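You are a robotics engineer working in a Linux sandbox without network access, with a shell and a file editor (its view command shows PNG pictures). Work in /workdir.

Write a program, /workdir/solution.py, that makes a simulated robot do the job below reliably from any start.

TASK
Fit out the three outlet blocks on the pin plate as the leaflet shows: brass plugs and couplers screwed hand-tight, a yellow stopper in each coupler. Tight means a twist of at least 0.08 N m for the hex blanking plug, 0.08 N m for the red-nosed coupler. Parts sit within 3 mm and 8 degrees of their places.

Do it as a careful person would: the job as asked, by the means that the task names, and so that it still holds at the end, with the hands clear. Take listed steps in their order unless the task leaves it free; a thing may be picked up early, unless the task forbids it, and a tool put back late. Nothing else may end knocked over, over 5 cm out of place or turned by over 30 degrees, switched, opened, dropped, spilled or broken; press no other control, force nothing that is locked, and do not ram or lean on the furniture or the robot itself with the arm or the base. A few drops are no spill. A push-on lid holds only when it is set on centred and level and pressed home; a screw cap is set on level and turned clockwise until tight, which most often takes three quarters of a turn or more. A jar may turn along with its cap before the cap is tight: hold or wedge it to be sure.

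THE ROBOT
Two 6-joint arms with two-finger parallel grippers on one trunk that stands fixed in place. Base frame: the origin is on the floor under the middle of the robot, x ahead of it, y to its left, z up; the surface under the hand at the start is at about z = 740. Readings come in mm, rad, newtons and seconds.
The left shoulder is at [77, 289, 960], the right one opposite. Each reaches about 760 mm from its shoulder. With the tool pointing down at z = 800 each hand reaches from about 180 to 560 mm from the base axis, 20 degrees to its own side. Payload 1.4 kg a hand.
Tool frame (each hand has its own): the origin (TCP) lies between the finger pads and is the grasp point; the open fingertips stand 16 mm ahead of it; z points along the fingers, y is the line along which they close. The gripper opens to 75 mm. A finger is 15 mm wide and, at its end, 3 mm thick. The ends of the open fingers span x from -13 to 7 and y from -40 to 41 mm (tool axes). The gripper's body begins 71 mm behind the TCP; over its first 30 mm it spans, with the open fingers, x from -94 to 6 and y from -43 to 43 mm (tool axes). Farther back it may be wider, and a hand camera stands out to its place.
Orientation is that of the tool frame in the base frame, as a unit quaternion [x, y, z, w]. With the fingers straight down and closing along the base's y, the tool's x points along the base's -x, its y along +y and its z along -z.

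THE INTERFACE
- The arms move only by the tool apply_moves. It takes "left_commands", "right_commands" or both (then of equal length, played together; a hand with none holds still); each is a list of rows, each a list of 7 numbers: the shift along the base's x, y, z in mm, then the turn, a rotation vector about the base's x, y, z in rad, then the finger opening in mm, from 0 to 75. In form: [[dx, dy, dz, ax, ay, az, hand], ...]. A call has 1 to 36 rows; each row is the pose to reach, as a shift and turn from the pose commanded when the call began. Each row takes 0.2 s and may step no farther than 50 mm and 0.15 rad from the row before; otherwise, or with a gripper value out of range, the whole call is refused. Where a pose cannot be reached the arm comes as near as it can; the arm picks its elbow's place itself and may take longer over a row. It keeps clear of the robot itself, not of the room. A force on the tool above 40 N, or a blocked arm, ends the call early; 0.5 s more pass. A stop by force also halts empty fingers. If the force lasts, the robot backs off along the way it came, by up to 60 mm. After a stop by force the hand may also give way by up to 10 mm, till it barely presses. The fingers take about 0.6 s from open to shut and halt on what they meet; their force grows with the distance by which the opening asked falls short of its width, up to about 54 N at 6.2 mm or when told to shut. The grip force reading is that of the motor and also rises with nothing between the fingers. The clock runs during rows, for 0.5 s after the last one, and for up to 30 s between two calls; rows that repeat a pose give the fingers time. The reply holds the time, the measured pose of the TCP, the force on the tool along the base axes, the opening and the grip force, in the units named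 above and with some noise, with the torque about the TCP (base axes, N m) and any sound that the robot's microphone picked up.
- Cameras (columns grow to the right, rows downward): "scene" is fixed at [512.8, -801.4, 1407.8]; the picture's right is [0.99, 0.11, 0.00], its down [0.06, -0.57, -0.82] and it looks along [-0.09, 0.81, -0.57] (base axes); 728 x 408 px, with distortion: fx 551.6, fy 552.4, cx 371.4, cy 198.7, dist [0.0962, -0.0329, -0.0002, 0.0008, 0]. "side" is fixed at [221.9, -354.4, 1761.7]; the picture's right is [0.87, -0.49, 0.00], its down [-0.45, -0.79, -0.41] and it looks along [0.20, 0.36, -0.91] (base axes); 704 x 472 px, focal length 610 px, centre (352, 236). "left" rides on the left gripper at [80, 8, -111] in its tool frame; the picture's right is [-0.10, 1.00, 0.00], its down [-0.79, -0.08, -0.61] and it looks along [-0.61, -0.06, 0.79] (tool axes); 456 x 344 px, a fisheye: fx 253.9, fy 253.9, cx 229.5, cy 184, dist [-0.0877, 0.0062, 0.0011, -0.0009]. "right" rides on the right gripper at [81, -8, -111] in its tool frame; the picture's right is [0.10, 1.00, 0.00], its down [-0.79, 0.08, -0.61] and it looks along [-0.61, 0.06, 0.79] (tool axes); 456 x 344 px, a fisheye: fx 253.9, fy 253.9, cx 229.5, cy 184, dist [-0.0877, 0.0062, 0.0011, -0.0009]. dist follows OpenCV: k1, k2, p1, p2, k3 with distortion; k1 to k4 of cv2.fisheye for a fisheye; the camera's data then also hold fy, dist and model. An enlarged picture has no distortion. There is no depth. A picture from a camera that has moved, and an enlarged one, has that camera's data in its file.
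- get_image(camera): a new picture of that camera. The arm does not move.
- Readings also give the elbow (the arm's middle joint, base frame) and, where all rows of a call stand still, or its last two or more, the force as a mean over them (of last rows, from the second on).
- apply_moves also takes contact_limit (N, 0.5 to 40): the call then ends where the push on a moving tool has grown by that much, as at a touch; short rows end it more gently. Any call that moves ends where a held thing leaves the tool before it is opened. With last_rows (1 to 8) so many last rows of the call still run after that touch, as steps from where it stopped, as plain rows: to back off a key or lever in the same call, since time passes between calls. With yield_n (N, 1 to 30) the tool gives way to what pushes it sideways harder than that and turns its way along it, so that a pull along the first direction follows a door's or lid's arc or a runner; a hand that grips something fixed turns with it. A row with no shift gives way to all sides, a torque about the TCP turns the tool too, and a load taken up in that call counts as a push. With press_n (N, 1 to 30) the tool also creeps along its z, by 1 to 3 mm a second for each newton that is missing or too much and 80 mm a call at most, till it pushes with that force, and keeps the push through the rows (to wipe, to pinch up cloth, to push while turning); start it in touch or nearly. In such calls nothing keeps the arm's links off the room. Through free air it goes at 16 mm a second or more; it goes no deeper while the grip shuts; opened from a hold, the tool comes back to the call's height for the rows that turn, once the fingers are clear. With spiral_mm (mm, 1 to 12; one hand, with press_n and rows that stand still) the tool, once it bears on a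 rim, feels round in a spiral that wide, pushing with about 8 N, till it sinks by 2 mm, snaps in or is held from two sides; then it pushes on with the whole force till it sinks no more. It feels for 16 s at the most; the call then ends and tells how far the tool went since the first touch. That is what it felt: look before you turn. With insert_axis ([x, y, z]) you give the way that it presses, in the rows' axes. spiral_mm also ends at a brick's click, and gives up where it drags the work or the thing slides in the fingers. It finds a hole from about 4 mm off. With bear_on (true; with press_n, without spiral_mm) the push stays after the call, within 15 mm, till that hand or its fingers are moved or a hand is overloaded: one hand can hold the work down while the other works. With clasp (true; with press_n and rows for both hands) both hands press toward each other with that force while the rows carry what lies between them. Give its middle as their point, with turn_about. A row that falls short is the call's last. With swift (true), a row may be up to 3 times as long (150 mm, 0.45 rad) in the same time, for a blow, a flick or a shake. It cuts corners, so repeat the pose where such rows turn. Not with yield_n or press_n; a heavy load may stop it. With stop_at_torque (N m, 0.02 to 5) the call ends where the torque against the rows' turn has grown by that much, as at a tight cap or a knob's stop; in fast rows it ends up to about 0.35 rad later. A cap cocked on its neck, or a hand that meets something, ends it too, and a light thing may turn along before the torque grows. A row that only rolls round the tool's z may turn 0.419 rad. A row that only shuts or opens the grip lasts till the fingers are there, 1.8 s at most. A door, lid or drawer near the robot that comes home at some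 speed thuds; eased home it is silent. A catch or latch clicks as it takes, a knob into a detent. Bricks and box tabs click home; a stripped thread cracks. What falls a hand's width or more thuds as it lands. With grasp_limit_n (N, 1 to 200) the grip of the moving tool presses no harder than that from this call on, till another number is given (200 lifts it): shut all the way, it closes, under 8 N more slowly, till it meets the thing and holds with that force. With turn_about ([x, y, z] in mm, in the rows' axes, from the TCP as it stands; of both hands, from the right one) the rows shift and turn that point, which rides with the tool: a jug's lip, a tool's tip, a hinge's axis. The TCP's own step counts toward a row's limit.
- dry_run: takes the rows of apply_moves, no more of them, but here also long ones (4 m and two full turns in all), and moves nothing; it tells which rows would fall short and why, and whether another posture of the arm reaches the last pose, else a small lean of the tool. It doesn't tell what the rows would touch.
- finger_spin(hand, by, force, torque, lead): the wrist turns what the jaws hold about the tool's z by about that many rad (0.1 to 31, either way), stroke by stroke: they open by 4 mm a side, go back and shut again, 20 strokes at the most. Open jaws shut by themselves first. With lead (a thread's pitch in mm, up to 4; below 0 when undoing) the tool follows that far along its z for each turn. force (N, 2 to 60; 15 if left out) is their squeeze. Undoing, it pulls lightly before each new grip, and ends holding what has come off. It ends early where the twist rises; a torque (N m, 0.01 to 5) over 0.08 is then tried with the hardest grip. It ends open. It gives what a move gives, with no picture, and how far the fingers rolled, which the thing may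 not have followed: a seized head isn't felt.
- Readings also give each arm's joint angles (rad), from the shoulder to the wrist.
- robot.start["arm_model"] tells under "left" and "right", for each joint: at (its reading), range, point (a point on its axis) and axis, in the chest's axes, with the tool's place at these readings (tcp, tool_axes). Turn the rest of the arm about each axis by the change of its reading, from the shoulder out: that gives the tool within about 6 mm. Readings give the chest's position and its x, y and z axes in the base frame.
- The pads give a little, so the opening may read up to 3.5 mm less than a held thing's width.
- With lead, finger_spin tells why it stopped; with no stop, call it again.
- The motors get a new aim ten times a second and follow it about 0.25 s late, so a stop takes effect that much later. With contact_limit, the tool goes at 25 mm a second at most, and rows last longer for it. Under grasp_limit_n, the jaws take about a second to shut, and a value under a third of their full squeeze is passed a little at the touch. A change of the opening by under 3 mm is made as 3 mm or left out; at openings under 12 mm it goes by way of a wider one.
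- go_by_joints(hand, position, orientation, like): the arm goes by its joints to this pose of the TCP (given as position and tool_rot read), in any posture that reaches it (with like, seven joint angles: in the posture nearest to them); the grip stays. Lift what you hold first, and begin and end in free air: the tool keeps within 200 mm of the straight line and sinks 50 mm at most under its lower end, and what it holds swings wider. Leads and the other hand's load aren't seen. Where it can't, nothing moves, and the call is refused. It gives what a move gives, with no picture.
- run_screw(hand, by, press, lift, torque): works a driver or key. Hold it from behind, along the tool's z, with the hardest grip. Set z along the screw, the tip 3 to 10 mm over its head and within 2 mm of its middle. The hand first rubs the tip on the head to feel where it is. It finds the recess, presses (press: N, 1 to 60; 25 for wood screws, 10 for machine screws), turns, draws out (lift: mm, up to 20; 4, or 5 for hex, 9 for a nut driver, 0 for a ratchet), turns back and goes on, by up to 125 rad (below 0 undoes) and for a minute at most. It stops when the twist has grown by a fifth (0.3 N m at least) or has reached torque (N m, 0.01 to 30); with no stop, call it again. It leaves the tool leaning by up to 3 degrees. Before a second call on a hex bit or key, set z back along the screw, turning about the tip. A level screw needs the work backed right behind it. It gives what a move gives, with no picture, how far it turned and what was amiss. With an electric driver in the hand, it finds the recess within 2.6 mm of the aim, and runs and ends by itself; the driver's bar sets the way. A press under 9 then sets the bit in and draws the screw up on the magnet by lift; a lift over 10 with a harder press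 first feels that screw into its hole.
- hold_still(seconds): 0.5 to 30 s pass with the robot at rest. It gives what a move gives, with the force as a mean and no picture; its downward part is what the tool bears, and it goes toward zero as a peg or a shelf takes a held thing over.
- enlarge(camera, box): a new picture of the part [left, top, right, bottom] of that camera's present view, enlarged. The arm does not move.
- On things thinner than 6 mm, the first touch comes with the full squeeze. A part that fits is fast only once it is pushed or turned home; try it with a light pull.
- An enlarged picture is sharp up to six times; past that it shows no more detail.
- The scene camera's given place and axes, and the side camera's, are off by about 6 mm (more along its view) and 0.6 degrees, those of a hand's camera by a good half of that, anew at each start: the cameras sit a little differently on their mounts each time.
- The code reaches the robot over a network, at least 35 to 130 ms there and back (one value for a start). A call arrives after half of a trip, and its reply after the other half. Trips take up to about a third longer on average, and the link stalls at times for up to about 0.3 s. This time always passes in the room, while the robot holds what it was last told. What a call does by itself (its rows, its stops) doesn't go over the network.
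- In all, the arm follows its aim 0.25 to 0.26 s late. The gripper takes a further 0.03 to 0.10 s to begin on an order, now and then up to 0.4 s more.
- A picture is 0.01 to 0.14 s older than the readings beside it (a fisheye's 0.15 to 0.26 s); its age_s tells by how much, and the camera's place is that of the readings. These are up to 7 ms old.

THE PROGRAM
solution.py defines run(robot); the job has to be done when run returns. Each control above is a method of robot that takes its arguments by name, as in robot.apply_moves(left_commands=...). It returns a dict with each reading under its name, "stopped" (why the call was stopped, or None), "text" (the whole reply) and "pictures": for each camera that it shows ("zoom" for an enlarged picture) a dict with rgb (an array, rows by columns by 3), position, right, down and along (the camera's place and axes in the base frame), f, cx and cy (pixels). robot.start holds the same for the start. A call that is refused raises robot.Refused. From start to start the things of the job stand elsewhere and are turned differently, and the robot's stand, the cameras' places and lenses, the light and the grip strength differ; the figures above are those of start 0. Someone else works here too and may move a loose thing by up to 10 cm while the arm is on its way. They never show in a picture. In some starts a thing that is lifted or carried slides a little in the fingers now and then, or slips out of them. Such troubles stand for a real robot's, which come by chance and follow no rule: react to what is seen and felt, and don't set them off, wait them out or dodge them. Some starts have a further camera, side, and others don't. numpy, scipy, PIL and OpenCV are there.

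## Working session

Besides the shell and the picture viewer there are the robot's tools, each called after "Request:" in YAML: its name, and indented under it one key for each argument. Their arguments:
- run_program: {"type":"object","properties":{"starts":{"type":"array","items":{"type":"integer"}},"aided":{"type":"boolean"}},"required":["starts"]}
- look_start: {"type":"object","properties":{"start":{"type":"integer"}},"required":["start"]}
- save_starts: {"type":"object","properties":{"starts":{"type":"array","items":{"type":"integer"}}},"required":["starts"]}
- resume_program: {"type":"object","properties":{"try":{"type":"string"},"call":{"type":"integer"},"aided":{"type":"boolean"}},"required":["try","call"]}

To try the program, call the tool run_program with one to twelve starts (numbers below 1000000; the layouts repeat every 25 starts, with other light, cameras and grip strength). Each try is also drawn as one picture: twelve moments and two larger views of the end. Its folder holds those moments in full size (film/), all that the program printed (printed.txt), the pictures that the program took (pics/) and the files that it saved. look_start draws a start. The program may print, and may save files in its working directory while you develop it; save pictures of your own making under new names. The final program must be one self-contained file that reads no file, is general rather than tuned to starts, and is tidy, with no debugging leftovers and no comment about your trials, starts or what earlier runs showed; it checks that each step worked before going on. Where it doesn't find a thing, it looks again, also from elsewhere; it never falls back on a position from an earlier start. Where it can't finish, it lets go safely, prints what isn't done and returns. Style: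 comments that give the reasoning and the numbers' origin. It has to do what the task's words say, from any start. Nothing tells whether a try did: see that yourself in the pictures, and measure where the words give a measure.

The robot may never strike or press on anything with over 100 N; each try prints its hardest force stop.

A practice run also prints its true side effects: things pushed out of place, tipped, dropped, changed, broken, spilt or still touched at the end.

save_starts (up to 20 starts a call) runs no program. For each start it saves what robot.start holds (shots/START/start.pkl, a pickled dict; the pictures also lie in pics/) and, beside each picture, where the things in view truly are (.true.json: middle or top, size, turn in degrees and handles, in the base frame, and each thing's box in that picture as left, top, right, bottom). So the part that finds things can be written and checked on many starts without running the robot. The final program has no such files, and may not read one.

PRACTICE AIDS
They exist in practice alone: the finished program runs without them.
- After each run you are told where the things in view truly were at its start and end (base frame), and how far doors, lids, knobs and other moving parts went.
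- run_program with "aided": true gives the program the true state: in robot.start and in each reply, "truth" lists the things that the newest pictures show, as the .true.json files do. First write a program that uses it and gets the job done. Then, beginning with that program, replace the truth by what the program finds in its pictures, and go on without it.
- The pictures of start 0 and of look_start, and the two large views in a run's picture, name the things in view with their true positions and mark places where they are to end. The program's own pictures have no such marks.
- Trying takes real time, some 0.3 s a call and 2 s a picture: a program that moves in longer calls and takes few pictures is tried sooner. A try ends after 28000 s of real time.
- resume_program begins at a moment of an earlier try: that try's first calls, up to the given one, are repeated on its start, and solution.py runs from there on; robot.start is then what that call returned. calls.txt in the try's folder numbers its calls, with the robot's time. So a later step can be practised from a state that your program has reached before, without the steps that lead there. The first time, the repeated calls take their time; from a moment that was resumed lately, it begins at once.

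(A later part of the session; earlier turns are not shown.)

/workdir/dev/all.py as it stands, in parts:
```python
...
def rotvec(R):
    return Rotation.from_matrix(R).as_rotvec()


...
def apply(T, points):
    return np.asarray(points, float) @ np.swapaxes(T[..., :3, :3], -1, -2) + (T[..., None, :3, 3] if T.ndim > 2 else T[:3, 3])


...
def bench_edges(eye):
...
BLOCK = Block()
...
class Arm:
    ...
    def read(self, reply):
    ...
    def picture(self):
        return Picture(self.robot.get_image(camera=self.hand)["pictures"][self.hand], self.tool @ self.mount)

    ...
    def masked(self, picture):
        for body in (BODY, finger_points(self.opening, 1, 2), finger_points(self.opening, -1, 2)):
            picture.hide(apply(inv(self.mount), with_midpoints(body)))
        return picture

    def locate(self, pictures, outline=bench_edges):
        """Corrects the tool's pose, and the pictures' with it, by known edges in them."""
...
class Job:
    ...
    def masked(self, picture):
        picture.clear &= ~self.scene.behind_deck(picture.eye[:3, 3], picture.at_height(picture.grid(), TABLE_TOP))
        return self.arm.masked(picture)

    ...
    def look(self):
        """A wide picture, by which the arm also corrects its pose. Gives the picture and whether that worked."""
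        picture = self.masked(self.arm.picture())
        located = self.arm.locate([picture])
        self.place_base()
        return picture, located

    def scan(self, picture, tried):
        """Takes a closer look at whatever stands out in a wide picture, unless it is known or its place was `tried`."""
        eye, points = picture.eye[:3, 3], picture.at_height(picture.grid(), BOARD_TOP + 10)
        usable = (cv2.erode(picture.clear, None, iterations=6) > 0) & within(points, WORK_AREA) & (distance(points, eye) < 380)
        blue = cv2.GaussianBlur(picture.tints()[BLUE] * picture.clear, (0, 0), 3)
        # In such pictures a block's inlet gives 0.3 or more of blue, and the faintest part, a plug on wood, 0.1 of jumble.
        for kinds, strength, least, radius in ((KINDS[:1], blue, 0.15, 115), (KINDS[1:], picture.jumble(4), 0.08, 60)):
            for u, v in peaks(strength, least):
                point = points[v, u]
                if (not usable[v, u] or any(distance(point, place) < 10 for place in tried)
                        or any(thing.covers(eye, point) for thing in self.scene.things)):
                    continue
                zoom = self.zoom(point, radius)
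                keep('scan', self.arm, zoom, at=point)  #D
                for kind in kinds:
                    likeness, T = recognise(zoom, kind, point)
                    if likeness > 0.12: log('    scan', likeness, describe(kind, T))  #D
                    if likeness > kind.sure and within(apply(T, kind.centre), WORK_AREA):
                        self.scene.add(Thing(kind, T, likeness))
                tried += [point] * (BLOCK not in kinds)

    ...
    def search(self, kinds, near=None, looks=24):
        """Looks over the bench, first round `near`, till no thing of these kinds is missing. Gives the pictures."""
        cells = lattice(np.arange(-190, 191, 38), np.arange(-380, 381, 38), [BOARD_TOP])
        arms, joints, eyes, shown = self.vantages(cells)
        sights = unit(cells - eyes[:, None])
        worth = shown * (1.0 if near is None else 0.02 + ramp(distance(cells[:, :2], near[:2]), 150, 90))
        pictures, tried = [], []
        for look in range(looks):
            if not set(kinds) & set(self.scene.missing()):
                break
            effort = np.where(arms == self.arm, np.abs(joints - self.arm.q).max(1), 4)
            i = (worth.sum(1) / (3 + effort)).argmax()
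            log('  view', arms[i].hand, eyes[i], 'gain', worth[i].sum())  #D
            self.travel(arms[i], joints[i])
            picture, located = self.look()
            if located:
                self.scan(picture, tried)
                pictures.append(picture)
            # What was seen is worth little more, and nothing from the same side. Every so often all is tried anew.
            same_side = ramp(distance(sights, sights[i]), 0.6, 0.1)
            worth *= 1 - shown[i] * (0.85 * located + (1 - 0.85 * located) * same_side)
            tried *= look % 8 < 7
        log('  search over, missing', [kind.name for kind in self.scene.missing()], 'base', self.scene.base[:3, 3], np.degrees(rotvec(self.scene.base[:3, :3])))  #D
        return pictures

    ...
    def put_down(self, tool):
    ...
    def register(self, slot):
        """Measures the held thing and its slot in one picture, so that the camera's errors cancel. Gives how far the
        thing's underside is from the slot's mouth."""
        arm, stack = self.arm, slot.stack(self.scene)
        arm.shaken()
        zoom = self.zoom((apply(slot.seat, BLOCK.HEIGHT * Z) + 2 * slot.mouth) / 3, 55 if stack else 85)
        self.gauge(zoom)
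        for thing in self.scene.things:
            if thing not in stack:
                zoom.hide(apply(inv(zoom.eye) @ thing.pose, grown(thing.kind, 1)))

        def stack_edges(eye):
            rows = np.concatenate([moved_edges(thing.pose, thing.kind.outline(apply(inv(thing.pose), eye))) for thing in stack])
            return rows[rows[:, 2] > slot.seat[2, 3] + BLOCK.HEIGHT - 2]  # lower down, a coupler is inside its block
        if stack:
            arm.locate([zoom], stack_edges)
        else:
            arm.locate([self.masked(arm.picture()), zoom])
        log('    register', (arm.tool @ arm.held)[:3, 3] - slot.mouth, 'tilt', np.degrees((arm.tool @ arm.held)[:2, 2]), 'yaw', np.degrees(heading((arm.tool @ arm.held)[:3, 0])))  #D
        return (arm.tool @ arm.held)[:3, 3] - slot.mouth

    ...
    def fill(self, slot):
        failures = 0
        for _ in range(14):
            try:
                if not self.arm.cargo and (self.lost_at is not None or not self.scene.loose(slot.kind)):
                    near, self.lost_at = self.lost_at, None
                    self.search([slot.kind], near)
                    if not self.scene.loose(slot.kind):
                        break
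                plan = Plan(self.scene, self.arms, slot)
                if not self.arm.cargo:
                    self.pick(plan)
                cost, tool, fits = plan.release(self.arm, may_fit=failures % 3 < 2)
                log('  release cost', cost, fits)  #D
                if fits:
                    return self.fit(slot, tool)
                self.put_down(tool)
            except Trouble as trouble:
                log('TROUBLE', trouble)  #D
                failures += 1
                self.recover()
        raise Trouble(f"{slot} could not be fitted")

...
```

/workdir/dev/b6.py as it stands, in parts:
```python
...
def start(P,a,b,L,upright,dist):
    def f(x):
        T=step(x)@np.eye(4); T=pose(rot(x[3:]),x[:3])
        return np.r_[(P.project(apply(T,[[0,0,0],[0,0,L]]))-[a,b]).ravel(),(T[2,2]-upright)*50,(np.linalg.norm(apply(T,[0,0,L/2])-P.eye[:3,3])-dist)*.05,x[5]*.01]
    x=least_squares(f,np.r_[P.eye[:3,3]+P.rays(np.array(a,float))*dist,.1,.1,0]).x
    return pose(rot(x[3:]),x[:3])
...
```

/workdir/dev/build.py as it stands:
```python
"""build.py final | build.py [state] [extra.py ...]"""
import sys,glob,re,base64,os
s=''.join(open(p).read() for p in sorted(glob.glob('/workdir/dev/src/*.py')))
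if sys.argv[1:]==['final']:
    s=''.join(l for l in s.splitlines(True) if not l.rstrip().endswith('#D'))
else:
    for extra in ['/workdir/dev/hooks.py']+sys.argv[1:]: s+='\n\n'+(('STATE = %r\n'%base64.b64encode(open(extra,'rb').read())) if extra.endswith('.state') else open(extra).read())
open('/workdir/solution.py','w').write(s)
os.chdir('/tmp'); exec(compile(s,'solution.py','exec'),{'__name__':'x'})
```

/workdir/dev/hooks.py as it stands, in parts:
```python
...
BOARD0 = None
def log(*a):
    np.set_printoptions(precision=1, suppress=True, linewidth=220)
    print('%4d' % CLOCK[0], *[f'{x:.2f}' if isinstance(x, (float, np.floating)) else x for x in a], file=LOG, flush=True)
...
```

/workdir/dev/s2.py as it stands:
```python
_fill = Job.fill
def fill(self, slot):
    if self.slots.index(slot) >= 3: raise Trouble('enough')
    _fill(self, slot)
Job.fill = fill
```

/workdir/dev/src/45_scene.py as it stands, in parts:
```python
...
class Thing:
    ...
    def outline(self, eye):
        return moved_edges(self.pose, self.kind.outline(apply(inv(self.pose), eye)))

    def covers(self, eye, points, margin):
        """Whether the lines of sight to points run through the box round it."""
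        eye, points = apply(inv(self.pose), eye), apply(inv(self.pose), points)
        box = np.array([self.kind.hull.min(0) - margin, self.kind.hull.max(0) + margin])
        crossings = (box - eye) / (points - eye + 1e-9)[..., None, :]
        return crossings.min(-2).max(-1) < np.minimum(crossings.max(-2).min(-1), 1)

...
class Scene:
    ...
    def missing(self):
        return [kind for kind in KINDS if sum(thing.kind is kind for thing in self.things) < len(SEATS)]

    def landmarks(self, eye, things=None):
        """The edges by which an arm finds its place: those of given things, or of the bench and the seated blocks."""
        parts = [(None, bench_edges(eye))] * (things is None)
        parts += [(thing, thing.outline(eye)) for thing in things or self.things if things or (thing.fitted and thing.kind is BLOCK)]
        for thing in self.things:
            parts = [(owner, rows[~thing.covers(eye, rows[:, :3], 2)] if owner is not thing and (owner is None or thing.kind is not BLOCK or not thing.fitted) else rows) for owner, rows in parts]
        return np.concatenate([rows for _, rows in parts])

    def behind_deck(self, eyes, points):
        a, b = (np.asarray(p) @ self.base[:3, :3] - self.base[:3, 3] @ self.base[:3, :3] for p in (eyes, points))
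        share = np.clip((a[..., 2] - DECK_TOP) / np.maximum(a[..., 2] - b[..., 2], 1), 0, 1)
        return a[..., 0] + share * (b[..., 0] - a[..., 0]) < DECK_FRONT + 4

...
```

```bash
cd /workdir && cat > dev/ed.py <<'E'
import glob
def sub(a,b):
    hits=[p for p in glob.glob('/workdir/dev/src/*.py') if a in open(p).read()]
    assert len(hits)==1 and open(hits[0]).read().count(a)==1,(hits,a[:80])
    s=open(hits[0]).read(); open(hits[0],'w').write(s.replace(a,b))
def between(start,end,b):
    """replaces from start up to (not including) end"""
    hits=[p for p in glob.glob('/workdir/dev/src/*.py') if start in open(p).read()]
    assert len(hits)==1 and open(hits[0]).read().count(start)==1,(hits,start[:80])
    s=open(hits[0]).read(); i=s.index(start); j=len(s) if end is None else s.index(end,i+len(start)); open(hits[0],'w').write(s[:i]+b+s[j:])
E
python3 - <<'E'
exec(open('/workdir/dev/ed.py').read())
between("    def landmarks(self","    def behind_deck",'''    def landmarks(self, eye, stack=()):
        """The edges that tell an arm its place: those of a stack of things, else of the bench and the seated blocks."""
        parts = []
        for owner in stack or [None, *(thing for thing in self.things if thing.fitted and thing.kind is BLOCK)]:
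            rows = owner.outline(eye) if owner else bench_edges(eye)
            for thing in self.things:
                if thing is not owner:
                    rows = rows[~thing.covers(eye, rows[:, :3], 2.5)]
            parts.append(rows)
        return np.concatenate(parts)

''')
sub("any(thing.covers(eye, point) for thing in self.scene.things)","any(thing.covers(eye, 2 * point - eye, 7) for thing in self.scene.things)")
sub("located = self.arm.locate([picture])","located = self.arm.locate([picture], self.scene.landmarks)")
between("        for thing in self.scene.things:\n            if thing not in stack:","        log('    register'",'''        arm.locate([zoom] if stack else [self.masked(arm.picture()), zoom], lambda eye: self.scene.landmarks(eye, stack))
''')
sub("""        log('  search over, missing', [kind.name for kind in self.scene.missing()], 'base', self.scene.base[:3, 3], np.degrees(rotvec(self.scene.base[:3, :3])))  #D""",
"""        log('  search over, missing', [kind.name for kind in self.scene.missing()], 'deck', apply(self.scene.base, [[168, -200, 825], [168, 200, 825]]).ravel() + np.tile(BOARD0 if BOARD0 is not None else 0 * Z, 2))  #D""")
E
cut -c1-200 runs/025_start35/log.txt | grep -e TROUBLE -e ' put ' -e ' down ' -e again -e ' pick ' -e '!!' | sed -n 7,40p; grep -e '!!' runs/025_start*/log.txt | head
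```

```text
 142 TROUBLE the block of the middle outlet did not go in
 191 TROUBLE the block of the middle outlet did not go in
 199   put block at [-56. 232. 765.] tilt 0 dir 30 | true block off [  0.   5. -64.] yaw 30 tilt 1 yaw 30 lean 11 cant -0
 205     down [ 0.1 -0.6  1. ] [-0.1 -0.3 -0.1]
 212     again [0.83, 0.83] block at [-56.2 231.5 766.1] tilt 0 dir 30 | true block off [-0.2  0.5  1.1] yaw 30 tilt 0 moved [-0.3  0.6  1.1]
 212   pick left cost 0.30 block at [-56.2 231.5 766.1] tilt 0 dir 30 | true block off [-0.2  0.5  1.1] yaw 30 tilt 0 yaw 30 lean 10 cant 0 pinch [-3.  0. 11.] axis [-0.2  0.  -1. ]
 215     again [0.83, 0.83] block at [-56.2 231.5 766.1] tilt 0 dir 30 | true block off [-0.2  0.5  1.1] yaw 30 tilt 0 moved [ 0.  -0.  -0.1]
 218     again [0.82] block at [-56.1 231.4 766. ] tilt 0 dir 30 | true block off [-0.1  0.4  1. ] yaw 30 tilt 0 moved [ 0.1 -0.1 -0.1]
 228   put block at [ 70. 260. 765.] tilt 0 dir 30 | true block off [  1.  -1. -72.] yaw 30 tilt 0 yaw 30 lean 10 cant -0
 235     down [-0.5 -0.   1.9] [-0.  -0.3  0. ]
 242     again [0.83, 0.83] block at [ 69.7 259.7 766.4] tilt 0 dir 30 | true block off [-0.3  0.7  1.4] yaw 30 tilt 0 moved [ 0.2 -0.1  1.4]
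 242   pick left cost 0.30 block at [ 69.7 259.7 766.4] tilt 0 dir 30 | true block off [-0.3  0.7  1.4] yaw 30 tilt 0 yaw 30 lean 10 cant 0 pinch [-3.  0. 11.] axis [-0.2  0.  -1. ]
 244     again [0.84, 0.84] block at [ 70.  259.8 766. ] tilt 0 dir 30 | true block off [0.  0.8 1. ] yaw 30 tilt 0 moved [ 0.3  0.1 -0.3]
 247     again [0.82] block at [ 70.1 259.7 766. ] tilt 0 dir 30 | true block off [0.1 0.7 1. ] yaw 30 tilt 0 moved [ 0.1 -0.1 -0. ]
 264   put block at [-84.  -6. 765.] tilt 0 dir -90 | true block off [  0.  -2. -69.] yaw -90 tilt 1 yaw -90 lean 10 cant -0
 270     down [ 1.3 -1.   0.6] [ 0.  -0.   0.1]
 277     again [0.84, 0.84] block at [-83.3  -7.5 764.2] tilt 0 dir -90 | true block off [-0.3 -0.5 -0.8] yaw -90 tilt 0 moved [-0.4 -0.4 -0.8]
 277   pick left cost 0.37 block at [-83.3  -7.5 764.2] tilt 0 dir -90 | true block off [-0.3 -0.5 -0.8] yaw -90 tilt 0 yaw -90 lean 10 cant -0 pinch [-3.  0. 11.] axis [-0.2  0.  -1. ]
 279     again [0.85, 0.85] block at [-83.3  -7.6 764.3] tilt 0 dir -90 | true block off [-0.3 -0.6 -0.7] yaw -90 tilt 0 moved [ 0.  -0.1  0.1]
 282     again [0.84] block at [-83.3  -7.6 764.4] tilt 0 dir -90 | true block off [-0.3 -0.6 -0.6] yaw -90 tilt 0 moved [0.  0.1 0.1]
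 299   put block at [-56. 232. 765.] tilt 0 dir 30 | true block off [  0.   2. -67.] yaw 30 tilt 0 yaw 30 lean 10 cant -0
 306     down [0.4 0.4 1. ] [-0.  -0.5 -0.2]
 313     again [0.83, 0.83] block at [-56.2 232.5 766.1] tilt 0 dir 30 | true block off [-0.2  0.5  1.1] yaw 30 tilt 0 moved [-0.1  0.5  1.1]
 313   pick left cost 0.30 block at [-56.2 232.5 766.1] tilt 0 dir 30 | true block off [-0.2  0.5  1.1] yaw 30 tilt 0 yaw 30 lean 10 cant 0 pinch [-3.  0. 11.] axis [-0.2  0.  -1. ]
 315     again [0.83, 0.83] block at [-56.4 232.6 766.1] tilt 0 dir 30 | true block off [-0.4  0.6  1.1] yaw 30 tilt 0 moved [-0.2  0.1  0. ]
 318     again [0.82] block at [-56.2 232.6 766.1] tilt 0 dir 30 | true block off [-0.2  0.6  1.1] yaw 30 tilt 0 moved [ 0.2 -0.1 -0. ]
 329   put block at [ 70. 260. 765.] tilt 0 dir 0 | true block off [  2.  -2. -70.] yaw 0 tilt 0 yaw 0 lean 10 cant -0
 335     down [1.1 0.1 0.6] [-0.1 -0.1  0.1]
 342     again [0.84, 0.84] block at [ 70.6 259.8 765.3] tilt 0 dir -0 | true block off [0.6 0.8 0.3] yaw 0 tilt 0 moved [-0.3 -0.8  0.3]
 342   pick left cost 0.32 block at [ 70.6 259.8 765.3] tilt 0 dir -0 | true block off [0.6 0.8 0.3] yaw 0 tilt 0 yaw -0 lean 10 cant -0 pinch [-3.  0. 11.] axis [-0.2  0.  -1. ]
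 344     again [0.84, 0.84] block at [ 70.6 259.8 765.1] tilt 0 dir -0 | true block off [0.6 0.8 0.1] yaw 0 tilt 0 moved [ 0.  -0.  -0.2]
 347     again [0.82] block at [ 70.9 259.9 765.1] tilt 0 dir -0 | true block off [0.9 0.9 0.1] yaw 0 tilt 0 moved [ 0.3  0.1 -0. ]
 358   put block at [-56. 260. 765.] tilt 0 dir 0 | true block off [  0.   1. -68.] yaw 0 tilt 0 yaw -0 lean 10 cant 1
 364     down [-0.2 -1.1  0.4] [ 0.2  0.1 -0.2]
```

```bash
cd /workdir && python3 - <<'E'
exec(open('/workdir/dev/ed.py').read())
sub("may_fit=failures % 3 < 2","may_fit=failures < 2")
sub("                self.put_down(tool)\n","                failures = 0\n                self.put_down(tool)\n")
E
sed -i 's/>= 3/>= 5/' dev/s2.py && python3 dev/build.py dev/s2.py
```

```text
(no output)
```

Request:
run_program:
  starts: [25,35,30]
  aided: true

```text
start 25: the program ran to its end; ended at 1210 s after 849 calls; force stops 0; side effects: ob plug2 is still touched; picture: runs/026_start25/film.png
truly, at the start (base frame, mm): twin-port outlet block middle [468.0, 235.0, 765.0], turned 0.0 degrees; yellow dust stopper middle [225.0, -190.0, 749.0], turned -95.0 degrees; twin-port outlet block middle [468.0, 322.0, 765.0], turned 0.0 degrees; yellow dust stopper middle [310.0, -195.0, 761.0], turned -90.0 degrees; twin-port outlet block middle [267.0, 216.0, 765.0], turned 33.0 degrees; yellow dust stopper middle [310.0, -250.0, 761.0], turned -90.0 degrees; hex blanking plug middle [544.0, -7.0, 763.0], turned 80.0 degrees; red-nosed coupler middle [551.0, -169.0, 760.0], turned 86.0 degrees; hex blanking plug middle [532.0, -111.0, 763.0], turned 153.0 degrees; red-nosed coupler middle [480.0, -195.0, 777.0], turned -90.0 degrees; hex blanking plug middle [395.0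, -250.0, 763.0], turned -90.0 degrees; red-nosed coupler middle [527.0, -251.0, 762.0], turned -11.0 degrees; outlet parts board middle [395.0, 35.0, 749.0], turned -90.0 degrees; pin plate middle [437.0, 35.0, 762.0], turned -90.0 degrees
truly, at the end (base frame, mm): twin-port outlet block middle [432.0, 122.0, 776.0], turned 0.0 degrees; yellow dust stopper middle [225.0, -190.0, 749.0], turned -95.0 degrees; twin-port outlet block middle [432.0, 37.0, 776.0], turned 0.0 degrees; yellow dust stopper middle [310.0, -194.0, 761.0], turned -90.0 degrees; twin-port outlet block middle [432.0, -50.0, 776.0], turned 0.0 degrees; yellow dust stopper middle [310.0, -249.0, 761.0], turned -90.0 degrees; hex blanking plug middle [424.0, 122.0, 792.0], turned 105.0 degrees; red-nosed coupler middle [557.0, -168.0, 758.0], turned 82.0 degrees; hex blanking plug middle [532.0, -110.0, 763.0], turned 153.0 degrees; red-nosed coupler middle [480.0, -194.0, 777.0], turned -90.0 degrees; hex blanking plug middle [249.0, 450.0, 984.0], turned -87.0 degrees; red-nosed coupler middle [527.0, -250.0, 762.0], turned -11.0 degrees
Stopped: the plug of the left outlet could not be fitted
Not done: the plug of the left outlet
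Not done: the plug of the middle outlet
Not done: the plug of the right outlet
Not done: the coupler of the left outlet
Not done: the coupler of the middle outlet
Not done: the coupler of the right outlet
Not done: the stopper of the left outlet
Not done: the stopper of the middle outlet
Not done: the stopper of the right outlet

start 35: the program ran to its end; ended at 760 s after 464 calls; force stops 0; side effects: none; picture: runs/026_start35/film.png
truly, at the start (base frame, mm): twin-port outlet block middle [518.0, 335.0, 765.0], turned 0.0 degrees; yellow dust stopper middle [334.0, 2.0, 761.0], turned -55.0 degrees; twin-port outlet block middle [518.0, 422.0, 765.0], turned 0.0 degrees; yellow dust stopper middle [364.0, 42.0, 761.0], turned -130.0 degrees; twin-port outlet block middle [318.0, 296.0, 765.0], turned 116.0 degrees; yellow dust stopper middle [360.0, -150.0, 761.0], turned -90.0 degrees; hex blanking plug middle [613.0, -56.0, 751.0], turned -127.0 degrees; red-nosed coupler middle [630.0, 37.0, 749.0], turned 170.0 degrees; hex blanking plug middle [568.0, -17.0, 763.0], turned 83.0 degrees; red-nosed coupler middle [630.0, 89.0, 749.0], turned -156.0 degrees; hex blanking plug middle [255.0, -142.0, 751.0], turned 167.0 degrees; red-nosed coupler middle [627.0, -140.0, 749.0], turned 46.0 degrees; outlet parts board middle [445.0, 135.0, 749.0], turned -90.0 degrees; pin plate middle [487.0, 135.0, 762.0], turned -90.0 degrees
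truly, at the end (base frame, mm): twin-port outlet block middle [483.0, 136.0, 776.0], turned -1.0 degrees; yellow dust stopper middle [334.0, 2.0, 761.0], turned -55.0 degrees; twin-port outlet block middle [483.0, 221.0, 776.0], turned -1.0 degrees; yellow dust stopper middle [364.0, 42.0, 761.0], turned -130.0 degrees; twin-port outlet block middle [483.0, 51.0, 776.0], turned 0.0 degrees; yellow dust stopper middle [360.0, -150.0, 761.0], turned -90.0 degrees; hex blanking plug middle [475.0, 221.0, 792.0], turned -75.0 degrees; red-nosed coupler middle [630.0, 37.0, 749.0], turned 170.0 degrees; hex blanking plug middle [574.0, 50.0, 761.0], turned 72.0 degrees; red-nosed coupler middle [630.0, 89.0, 749.0], turned -156.0 degrees; hex blanking plug middle [475.0, 136.0, 792.0], turned -16.0 degrees; red-nosed coupler middle [627.0, -140.0, 749.0], turned 46.0 degrees
Stopped: enough
Not done: the plug of the right outlet
Not done: the coupler of the left outlet
Not done: the coupler of the middle outlet
Not done: the coupler of the right outlet
Not done: the stopper of the left outlet
Not done: the stopper of the middle outlet
Not done: the stopper of the right outlet

start 30: the program ran to its end; ended at 440 s after 300 calls; force stops 0; side effects: ob board is still touched; picture: runs/026_start30/film.png
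truly, at the start (base frame, mm): twin-port outlet block middle [518.0, 335.0, 765.0], turned 0.0 degrees; yellow dust stopper middle [355.0, -2.0, 761.0], turned -103.0 degrees; twin-port outlet block middle [518.0, 422.0, 765.0], turned 0.0 degrees; yellow dust stopper middle [404.0, 76.0, 761.0], turned 108.0 degrees; twin-port outlet block middle [315.0, 278.0, 765.0], turned 21.0 degrees; yellow dust stopper middle [360.0, -150.0, 761.0], turned -90.0 degrees; hex blanking plug middle [445.0, -40.0, 763.0], turned -90.0 degrees; red-nosed coupler middle [593.0, 29.0, 762.0], turned 25.0 degrees; hex blanking plug middle [627.0, 69.0, 751.0], turned 33.0 degrees; red-nosed coupler middle [618.0, -101.0, 750.0], turned -151.0 degrees; hex blanking plug middle [626.0, -170.0, 749.0], turned -97.0 degrees; red-nosed coupler middle [311.0, -104.0, 762.0], turned 23.0 degrees; outlet parts board middle [445.0, 135.0, 749.0], turned -90.0 degrees; pin plate middle [487.0, 135.0, 762.0], turned -90.0 degrees
truly, at the end (base frame, mm): twin-port outlet block middle [483.0, 220.0, 776.0], turned -1.0 degrees; yellow dust stopper middle [355.0, -2.0, 761.0], turned -103.0 degrees; twin-port outlet block middle [483.0, 135.0, 776.0], turned 1.0 degrees; yellow dust stopper middle [404.0, 76.0, 761.0], turned 108.0 degrees; twin-port outlet block middle [483.0, 50.0, 776.0], turned 1.0 degrees; yellow dust stopper middle [360.0, -150.0, 761.0], turned -90.0 degrees; hex blanking plug middle [475.0, 221.0, 792.0], turned 29.0 degrees; red-nosed coupler middle [594.0, 29.0, 762.0], turned 27.0 degrees; hex blanking plug middle [627.0, 69.0, 751.0], turned 33.0 degrees; red-nosed coupler middle [618.0, -101.0, 750.0], turned -151.0 degrees; hex blanking plug middle [626.0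, -170.0, 749.0], turned -97.0 degrees; red-nosed coupler middle [311.0, -104.0, 762.0], turned 23.0 degrees; outlet block leaflet middle [781.0, 100.0, 873.0], turned -95.0 degrees; pin plate middle [487.0, 135.0, 762.0], turned -90.0 degrees; outlet parts board middle [445.0, 135.0, 749.0], turned -90.0 degrees
Stopped: the plug of the middle outlet could not be fitted
Not done: the plug of the middle outlet
Not done: the plug of the right outlet
Not done: the coupler of the left outlet
Not done: the coupler of the middle outlet
Not done: the coupler of the right outlet
Not done: the stopper of the left outlet
Not done: the stopper of the middle outlet
Not done: the stopper of the right outlet
```

```bash
cd /workdir; cat > dev/lg.sh <<'E'
#!/bin/bash
# lg.sh run from_t to_t [extra grep -v patterns]
r=$1; a=$2; b=$3; shift 3
awk -v a=$a -v b=$b '$1+0>=a && $1+0<=b' /workdir/runs/$r/log.txt | grep -v -e swept -e ' scan ' -e 'travel' -e checkpoint "${@/#/-e}" | sed -e 's/  */ /g' -e 's/\[ /[/g' -e 's/ \]/]/g' | cut -c1-190
E
chmod +x dev/lg.sh; grep -n SLOT runs/026_start25/log.txt; dev/lg.sh 026_start25 172 400 locate gauge | head -80
```

```text
86:  62 SLOT 0 the block of the left outlet
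123: 102 SLOT 1 the block of the middle outlet
160: 142 SLOT 2 the block of the right outlet
217: 219 SLOT 3 the plug of the left outlet
 175 again [0.83, 0.83] block at [-82.9 -62.6 764.9] tilt 0 dir 30 | true block off [0.1 0.4 -0.1] yaw 30 tilt 0 moved [0.3 -1. -0.1]
 175 pick right cost 0.34 block at [-82.9 -62.6 764.9] tilt 0 dir 30 | true block off [0.1 0.4 -0.1] yaw 30 tilt 0 yaw 30 lean 10 cant -0 pinch [-3. 0. 11.] axis [-0.2 0. -1.]
 187 again [0.84, 0.84] block at [-81.4 -62.1 763.8] tilt 0 dir 30 | true block off [1.6 0.9 -1.2] yaw 30 tilt 0 moved [1.5 0.5 -1.]
 187 take cost 0.40 yaw 30 lean 10 cant -0 pinch [-3. 0. 11.] axis [-0.2 0. -1.]
 190 again [0.82] block at [-82.9 -62.8 765.4] tilt 0 dir 30 | true block off [0.1 0.2 0.4] yaw 30 tilt 0 moved [-1.5 -0.7 1.6]
 193 at grasp [-0.8 1. -0.2]
 193 final look 0.80 thing off in tool [-0.8 1.2 -0.1] block at [-83.6 -60.9 766.] tilt 0 dir 30 | true block off [-0.6 2.1 1.] yaw 30 tilt 0
 198 release cost 0.44 True
 198 fit the block of the right outlet right yaw -0 lean 10 cant 0
 205 register [0.6 -0.8 13.4] tilt [-0.4 -0.1] yaw -0.21
 209 register [0.3 -1.1 -5.7] tilt [0. 0.] yaw -0.02
 211 register [0.3 -1.2 -9.6] tilt [-0.1 0.] yaw -0.12
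 211 home? [0.3 -1.2 -0.6]
 219 fitted 0.83 block at [37.9 -85. 776.5] tilt 0 dir 0 | true block off [-0.1 1. 0.5] yaw 0 tilt 0
 219 SLOT 3 the plug of the left outlet
 219 pick left cost 0.64 plug at [149.6 -41.3 763.6] tilt 0 dir 20 | true plug off [0.6 0.7 0.6] yaw 80 tilt 0 yaw -10 lean 30 cant 0 pinch [-0. 0. 17.7] axis [-0.5 0. -0.9]
 233 again [0.26, 0.3] plug at [149.7 -40.9 763.8] tilt 0 dir 20 | true plug off [0.7 1.1 0.8] yaw 80 tilt 0 moved [0.1 0.4 0.1]
 233 take cost 0.64 yaw -10 lean 30 cant 0 pinch [-0. 0. 17.7] axis [-0.5 0. -0.9]
 235 again [0.37] plug at [150.2 -42. 763.] tilt 0 dir 21 | true plug off [1.2 0. 0.] yaw 80 tilt 0 moved [0.5 -1. -0.7]
 238 at grasp [1.8 -1.1 2.4]
 238 final look 0.36 thing off in tool [1. 1.2 2.5] plug at [150.5 -41.8 763.1] tilt 0 dir 21 | true plug off [1.5 0.2 0.1] yaw 80 tilt 0
 244 release cost 0.72 True
 244 fit the plug of the left outlet left yaw 15 lean 31 cant 0
 250 register [-0.1 0.1 12.3] tilt [-0.2 0.2] yaw 104.57
 254 register [-6.8 2.7 -6.2] tilt [1.6 -0.2] yaw 104.87
 256 slide 1 [-3.7 -0.1 -5.7]
 258 register [-4.7 0.9 -6.9] tilt [1.4 0.1] yaw 104.93
 259 slide 1 [-2.8 0. -6.6]
 261 register [-3.5 -0.1 -8.7] tilt [1.4 0.5] yaw 104.93
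 262 slide 1 [-2.2 -0.1 -9.]
 264 register [-2.6 -0.2 -8.8] tilt [0.8 0.3] yaw 104.91
 265 slide 1 [-2.1 0.5 -8.2]
 267 register [-2.5 -0.2 -8.8] tilt [0.6 0.2] yaw 104.95
 271 stroke 0 True [0. 120.] height 4.06 [-0. 3.6 -2.] w 18.30 T [0.6 -0.1 0.3] lag [-0.1 0.9 -0.7 1.1 -0.5 -0.3]
 285 stroke 1 True [0. 120.] height 3.61 [-0.7 -0.3 3.5] w 18.00 T [0.1 -0.3 0.4] lag [-0.2 1.5 -0.4 0.9 0.5 -0.6]
 299 stroke 2 True [0. 120.] height 3.17 [-0.9 -1.8 3.] w 18.00 T [0.2 0.4 0.2] lag [-0.3 1.4 -0.3 0.9 0.7 -0.6]
 313 stroke 3 True [0. 120.] height 2.73 [-0.4 -1.6 3.1] w 18.00 T [-0.1 -0.1 0.] lag [-0.2 1.3 -0. 0.7 0.7 -0.3]
 327 stroke 4 True [0. 120.] height 2.28 [-0.7 -2.8 2.7] w 18.00 T [0. -0.1 0.4] lag [-0.3 1.2 0.2 0.5 0.9 -0.5]
 341 stroke 5 True [0. 120.] height 1.84 [-0.4 -0.1 1.3] w 18.00 T [0. -0.7 0.6] lag [-0.2 1.1 0.2 0.2 0.5 -0.]
 354 stroke 6 True [0. 120.] height 1.40 [-0.7 -0.7 1.4] w 18.00 T [-0.5 -0.5 0.3] lag [-0.2 1.4 -0.2 0.7 0.6 -0.4]
 370 stroke 7 True [0. 120.] height 0.95 [-0.5 -1.8 0.7] w 18.00 T [-0.3 0. 0.3] lag [-0.3 1.4 -0.2 1. 0.6 -0.7]
 387 stroke 8 True [0. 120.] height 0.51 [0.1 0. 0.6] w 18.00 T [-0.2 0.9 1.6] lag [-0. 1.3 0. 0.6 0.6 -0.8]
 398 !! stopped in row 3 (left hand): the torque grew by the amount asked; the commanded pose is now the measured one []
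 398 stroke 9 False [0. 4.7] height 0.49 [2.8 1.4 1.6] w 18.30 T [0.1 -0.2 0.5] lag [0.1 0.1 -0.1 0.1 0. 0.1]
```

```bash
cd /workdir && dev/lg.sh 026_start25 142 172 locate gauge | head -20; echo ...; dev/lg.sh 026_start25 399 620 locate gauge '!!' | head -60
```

```text
 142 fitted 0.82 block at [37.9 -0. 776.5] tilt 0 dir -0 | true block off [-0.1 -1. 0.5] yaw 0 tilt 0
 142 SLOT 2 the block of the right outlet
 142 pick left cost 2.96 block at [-128.6 181.2 763.5] tilt 1 dir 33 | true block off [-0.6 0.2 -1.5] yaw 33 tilt 0 yaw 33 lean 0 cant 0 pinch [-3. 0. 11.] axis [0. 0. -1.]
 146 again [0.82, 0.82] block at [-129.9 180.5 766.1] tilt 1 dir 34 | true block off [-1.9 -0.5 1.1] yaw 33 tilt 0 moved [-1.3 -0.7 2.6]
 146 take cost 2.89 yaw 34 lean -0 cant 0 pinch [-3. 0. 11.] axis [0. 0. -1.]
 149 again [0.79] block at [-131.1 181.1 767.1] tilt 0 dir 33 | true block off [-3.1 0.1 2.1] yaw 33 tilt 0 moved [-1.2 0.6 1.]
 152 at grasp [0.1 0.1 -1.4]
 152 final look 0.77 thing off in tool [0.2 -0.1 -1.1] block at [-131.6 181.6 766.9] tilt 0 dir 33 | true block off [-3.6 0.6 1.9] yaw 33 tilt 0
 157 release cost 2.98 False
 161 put block at [-84. -62. 765.1] tilt 0 dir 30 | true block off [-1. -1. -68.9] yaw 30 tilt 0 yaw 30 lean 0 cant 0
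 168 down [0.8 -0.1 0.2] [0.1 -0.2 -0.]
...
 401 TROUBLE the fingers have no proper hold of the plug
 406 search over, missing [] deck [164. -197.9 829. 163.9 202.1 828.3]
 406 pick right cost 2.64 plug at [-0.3 -284.9 763.9] tilt 0 dir 30 | true plug off [-0.3 0.1 0.9] yaw -90 tilt 0 yaw -60 lean 0 cant -0 pinch [0. 0. 18.] axis [0. 0. -1.]
 416 again [0.49, 0.49] plug at [-0.1 -285. 763.9] tilt 1 dir 30 | true plug off [-0.1 0. 0.9] yaw -90 tilt 0 moved [0.3 -0.1 0.]
 416 take cost 2.64 yaw -60 lean 0 cant -0 pinch [0. 0. 18.] axis [0. 0. -1.]
 419 again [0.53] plug at [-0. -284.9 763.9] tilt 0 dir 30 | true plug off [-0. 0.1 0.9] yaw -90 tilt 0 moved [0. 0.1 -0.]
 422 at grasp [1.3 -0.3 -1.2]
 422 final look 0.51 thing off in tool [1. -0.3 -0.8] plug at [0. -285.2 763.5] tilt 0 dir 30 | true plug off [0. -0.2 0.5] yaw -90 tilt 0
 427 release cost 2.63 False
 441 put plug at [-84. -62. 763.] tilt 0 dir -135 | true plug off [-6. 0. -77.] yaw 105 tilt 2 yaw 135 lean -1 cant -0
 448 down [-0.8 -4.4 0.4] [-0.1 -0.2 0.1]
 455 again [0.4, 0.4] plug at [-84.7 -66.5 763.9] tilt 1 dir -15 | true plug off [0.3 0.5 0.9] yaw 105 tilt 0 moved [-1.3 0.9 0.9]
 455 pick left cost 0.13 plug at [-84.7 -66.5 763.9] tilt 1 dir -15 | true plug off [0.3 0.5 0.9] yaw 105 tilt 0 yaw -105 lean 10 cant -0 pinch [-0. 0. 18.] axis [-0.2 0. -1.]
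 471 again [0.48, 0.48] plug at [-84.9 -66.4 764.3] tilt 0 dir -15 | true plug off [0.1 0.6 1.3] yaw 105 tilt 0 moved [-0.2 0. 0.3]
 471 take cost 0.13 yaw -105 lean 10 cant -0 pinch [-0. 0. 18.] axis [-0.2 0. -1.]
 474 again [0.51] plug at [-85.2 -66.4 763.9] tilt 0 dir -15 | true plug off [-0.2 0.6 0.9] yaw 105 tilt 0 moved [-0.3 0.1 -0.3]
 477 at grasp [0.4 -0.8 2.2]
 477 final look 0.47 thing off in tool [-0.1 -0.8 2.4] plug at [-85.2 -66.5 763.7] tilt 0 dir -15 | true plug off [-0.2 0.5 0.7] yaw 105 tilt 0
 482 release cost 0.38 True
 482 fit the plug of the left outlet left yaw 15 lean 9 cant -1
 495 register [-0.1 -0.2 14.7] tilt [-0.5 0.3] yaw 105.22
 499 register [0. -0.3 14.8] tilt [-0.4 0.6] yaw 105.06
 501 slide 1 [0.3 0.3 14.6]
 502 slide 1.50 [0.5 1.1 14.6]
 504 slide 2 [0.4 1.3 14.5]
 505 slide 2.60 [0.5 1.6 14.5]
 507 register [0.1 -0.1 14.8] tilt [-0.4 0.6] yaw 105.05
 508 slide 1 [-0.4 -0.1 13.8]
 510 slide 1.50 [-0.5 0.3 13.6]
 511 slide 2 [-0.6 0.4 13.6]
 513 slide 2.60 [-0.9 1.2 13.7]
 514 slide 3.20 [-1.4 1.7 13.6]
 516 register [0.1 0. 14.8] tilt [-0.5 0.6] yaw 104.97
 517 slide 1 [-1.1 -1.5 14.1]
 519 slide 1.50 [-1.3 -1.7 14.1]
 520 register [0.1 -0. 14.8] tilt [-0.4 0.6] yaw 104.80
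 522 slide 1 [-0.1 -0.1 13.8]
 523 slide 1.50 [-0.4 -0.2 13.7]
 525 slide 2 [-0.6 -0.3 13.7]
 526 slide 2.60 [-1.1 -0.4 13.6]
 528 slide 3.20 [-2.1 -0.2 13.7]
 529 register [0. -0. 14.8] tilt [-0.3 0.5] yaw 104.99
 531 slide 1 [0.1 0.8 14.1]
 532 slide 1.50 [0.1 1.4 13.8]
 534 slide 2 [-0. 1.7 13.7]
 535 slide 2.60 [-0.5 2.1 13.8]
 537 register [-0. 0.1 14.8] tilt [-0.4 0.5] yaw 104.92
 538 slide 1 [-0.2 -1.2 14.]
 540 slide 1.50 [-0.3 -1.9 14.]
 541 slide 2 [-0.2 -2.4 14.]
 543 TROUBLE the plug of the left outlet did not go in
 546 release cost 0.35 True
 546 fit the plug of the left outlet left yaw 15 lean 10 cant -1
 553 register [1.3 1.7 14.8] tilt [-0.4 0.3] yaw 105.36
 557 register [1.3 1.7 14.8] tilt [-0.5 0.3] yaw 105.15
 559 slide 1 [1.1 1. 14.8]
 560 slide 1.50 [0.7 0.3 14.4]
 562 slide 2 [0.6 -0.1 14.4]
 563 slide 2.60 [0.2 -0.1 14.3]
 565 slide 3.20 [0. -0.4 14.2]
```

```bash
cd /workdir && dev/lg.sh 026_start25 244 268; python3 dev/kv.py 026_start25 250 267 gauge locate
```

```text
 244 gauge 0.36 shift [-2.7 -0.2 -2.5] turn [0.3 0.6 -0.1] pinch [0.2 0.8 17.1] w 18.30 plug at [151.7 -41.4 831.] tilt 1 dir 80 | true plug off [2.7 0.6 2.] yaw 79 tilt 1
 244 release cost 0.72 True
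 244 fit the plug of the left outlet left yaw 15 lean 31 cant 0
 247 locate left True 680 0.92 surprise 2.68 moved [-1.3 -2.2 0.1]
 247 gauge 0.01 shift [5.5 -0.2 4.6] turn [0.6 0.3 -0.3] pinch [0.2 -1.6 23.9] w 18.30 plug at [26.4 83.9 856.5] tilt 1 dir 105 | true plug off [-2.6 -1.1 -5.5] yaw 104 tilt 0
 250 locate left True 527 0.87 surprise 2.60 moved [-0.5 -1.2 0.8]
 250 gauge -0.04 shift [-0. 0.1 -0.1] turn [0.1 -0.3 0.] pinch [0. -1.7 23.8] w 18.30 plug at [29.7 85.1 813.1] tilt 0 dir 105 | true plug off [-2.3 -0.9 -4.9] yaw 104 tilt 0
 250 locate left True 115 0.97 surprise 0.71 moved [-0. 0.1 -0.3]
 250 register [-0.1 0.1 12.3] tilt [-0.2 0.2] yaw 104.57
 254 gauge 0.02 shift [-0. 0.2 -0.1] turn [-0. -0. 0.] pinch [-0.2 -1.7 23.7] w 18.30 plug at [22.9 87. 794.8] tilt 2 dir 105 | true plug off [-3.1 -2. -5.2] yaw 105 tilt 2
 254 locate left True 67 0.83 surprise 0.49 moved [0.4 0.6 -0.5]
 254 register [-6.8 2.7 -6.2] tilt [1.6 -0.2] yaw 104.87
 256 slide 1 [-3.7 -0.1 -5.7]
 258 gauge 0.08 shift [0.1 0.1 0.1] turn [-0.1 0.1 -0.1] pinch [-0.3 -1.7 23.9] w 18.30 plug at [24.9 86. 793.] tilt 1 dir 105 | true plug off [-3.1 -1. -6.] yaw 105 tilt 1
 258 locate left True 68 0.84 surprise 0.32 moved [0.4 -0.1 0.5]
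 258 register [-4.7 0.9 -6.9] tilt [1.4 0.1] yaw 104.93
 259 slide 1 [-2.8 0. -6.6]
 261 gauge 0.04 shift [-0.3 0.1 0.1] turn [-0. 0.4 -0.] pinch [-0.4 -1.3 23.8] w 18.30 plug at [25.9 85.2 792.] tilt 2 dir 105 | true plug off [-3.1 -0.8 -6.] yaw 105 tilt 1
 261 locate left True 70 0.85 surprise 0.35 moved [0.6 -0.1 -0.2]
 261 register [-3.5 -0.1 -8.7] tilt [1.4 0.5] yaw 104.93
 262 slide 1 [-2.2 -0.1 -9.]
 264 gauge 0.04 shift [-0.9 -0.1 -0.4] turn [-0.1 -0.3 0.] pinch [-0.3 -0.9 23.] w 18.30 plug at [28.2 85.6 791.7] tilt 1 dir 105 | true plug off [-0.8 -0.4 -5.3] yaw 105 tilt 0
 264 locate left True 67 0.86 surprise 0.53 moved [-0.8 -0.7 -0.]
 264 register [-2.6 -0.2 -8.8] tilt [0.8 0.3] yaw 104.91
 265 slide 1 [-2.1 0.5 -8.2]
 267 gauge 0.06 shift [-0. -0.1 0.] turn [-0.1 -0.2 -0.] pinch [-0.1 -0.9 23.] w 18.30 plug at [27.3 85.2 791.7] tilt 1 dir 105 | true plug off [-1.7 -0.8 -5.3] yaw 104 tilt 0
 267 locate left True 69 0.87 surprise 0.20 moved [0.1 -0.3 -0.]
 267 register [-2.5 -0.2 -8.8] tilt [0.6 0.2] yaw 104.95
13 [('locate', 250), ('gauge', 250), ('locate', 250), ('gauge', 254), ('locate', 254), ('gauge', 258), ('locate', 258), ('gauge', 261), ('locate', 261), ('gauge', 264), ('locate', 264), ('gauge', 267), ('locate', 267)]
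```

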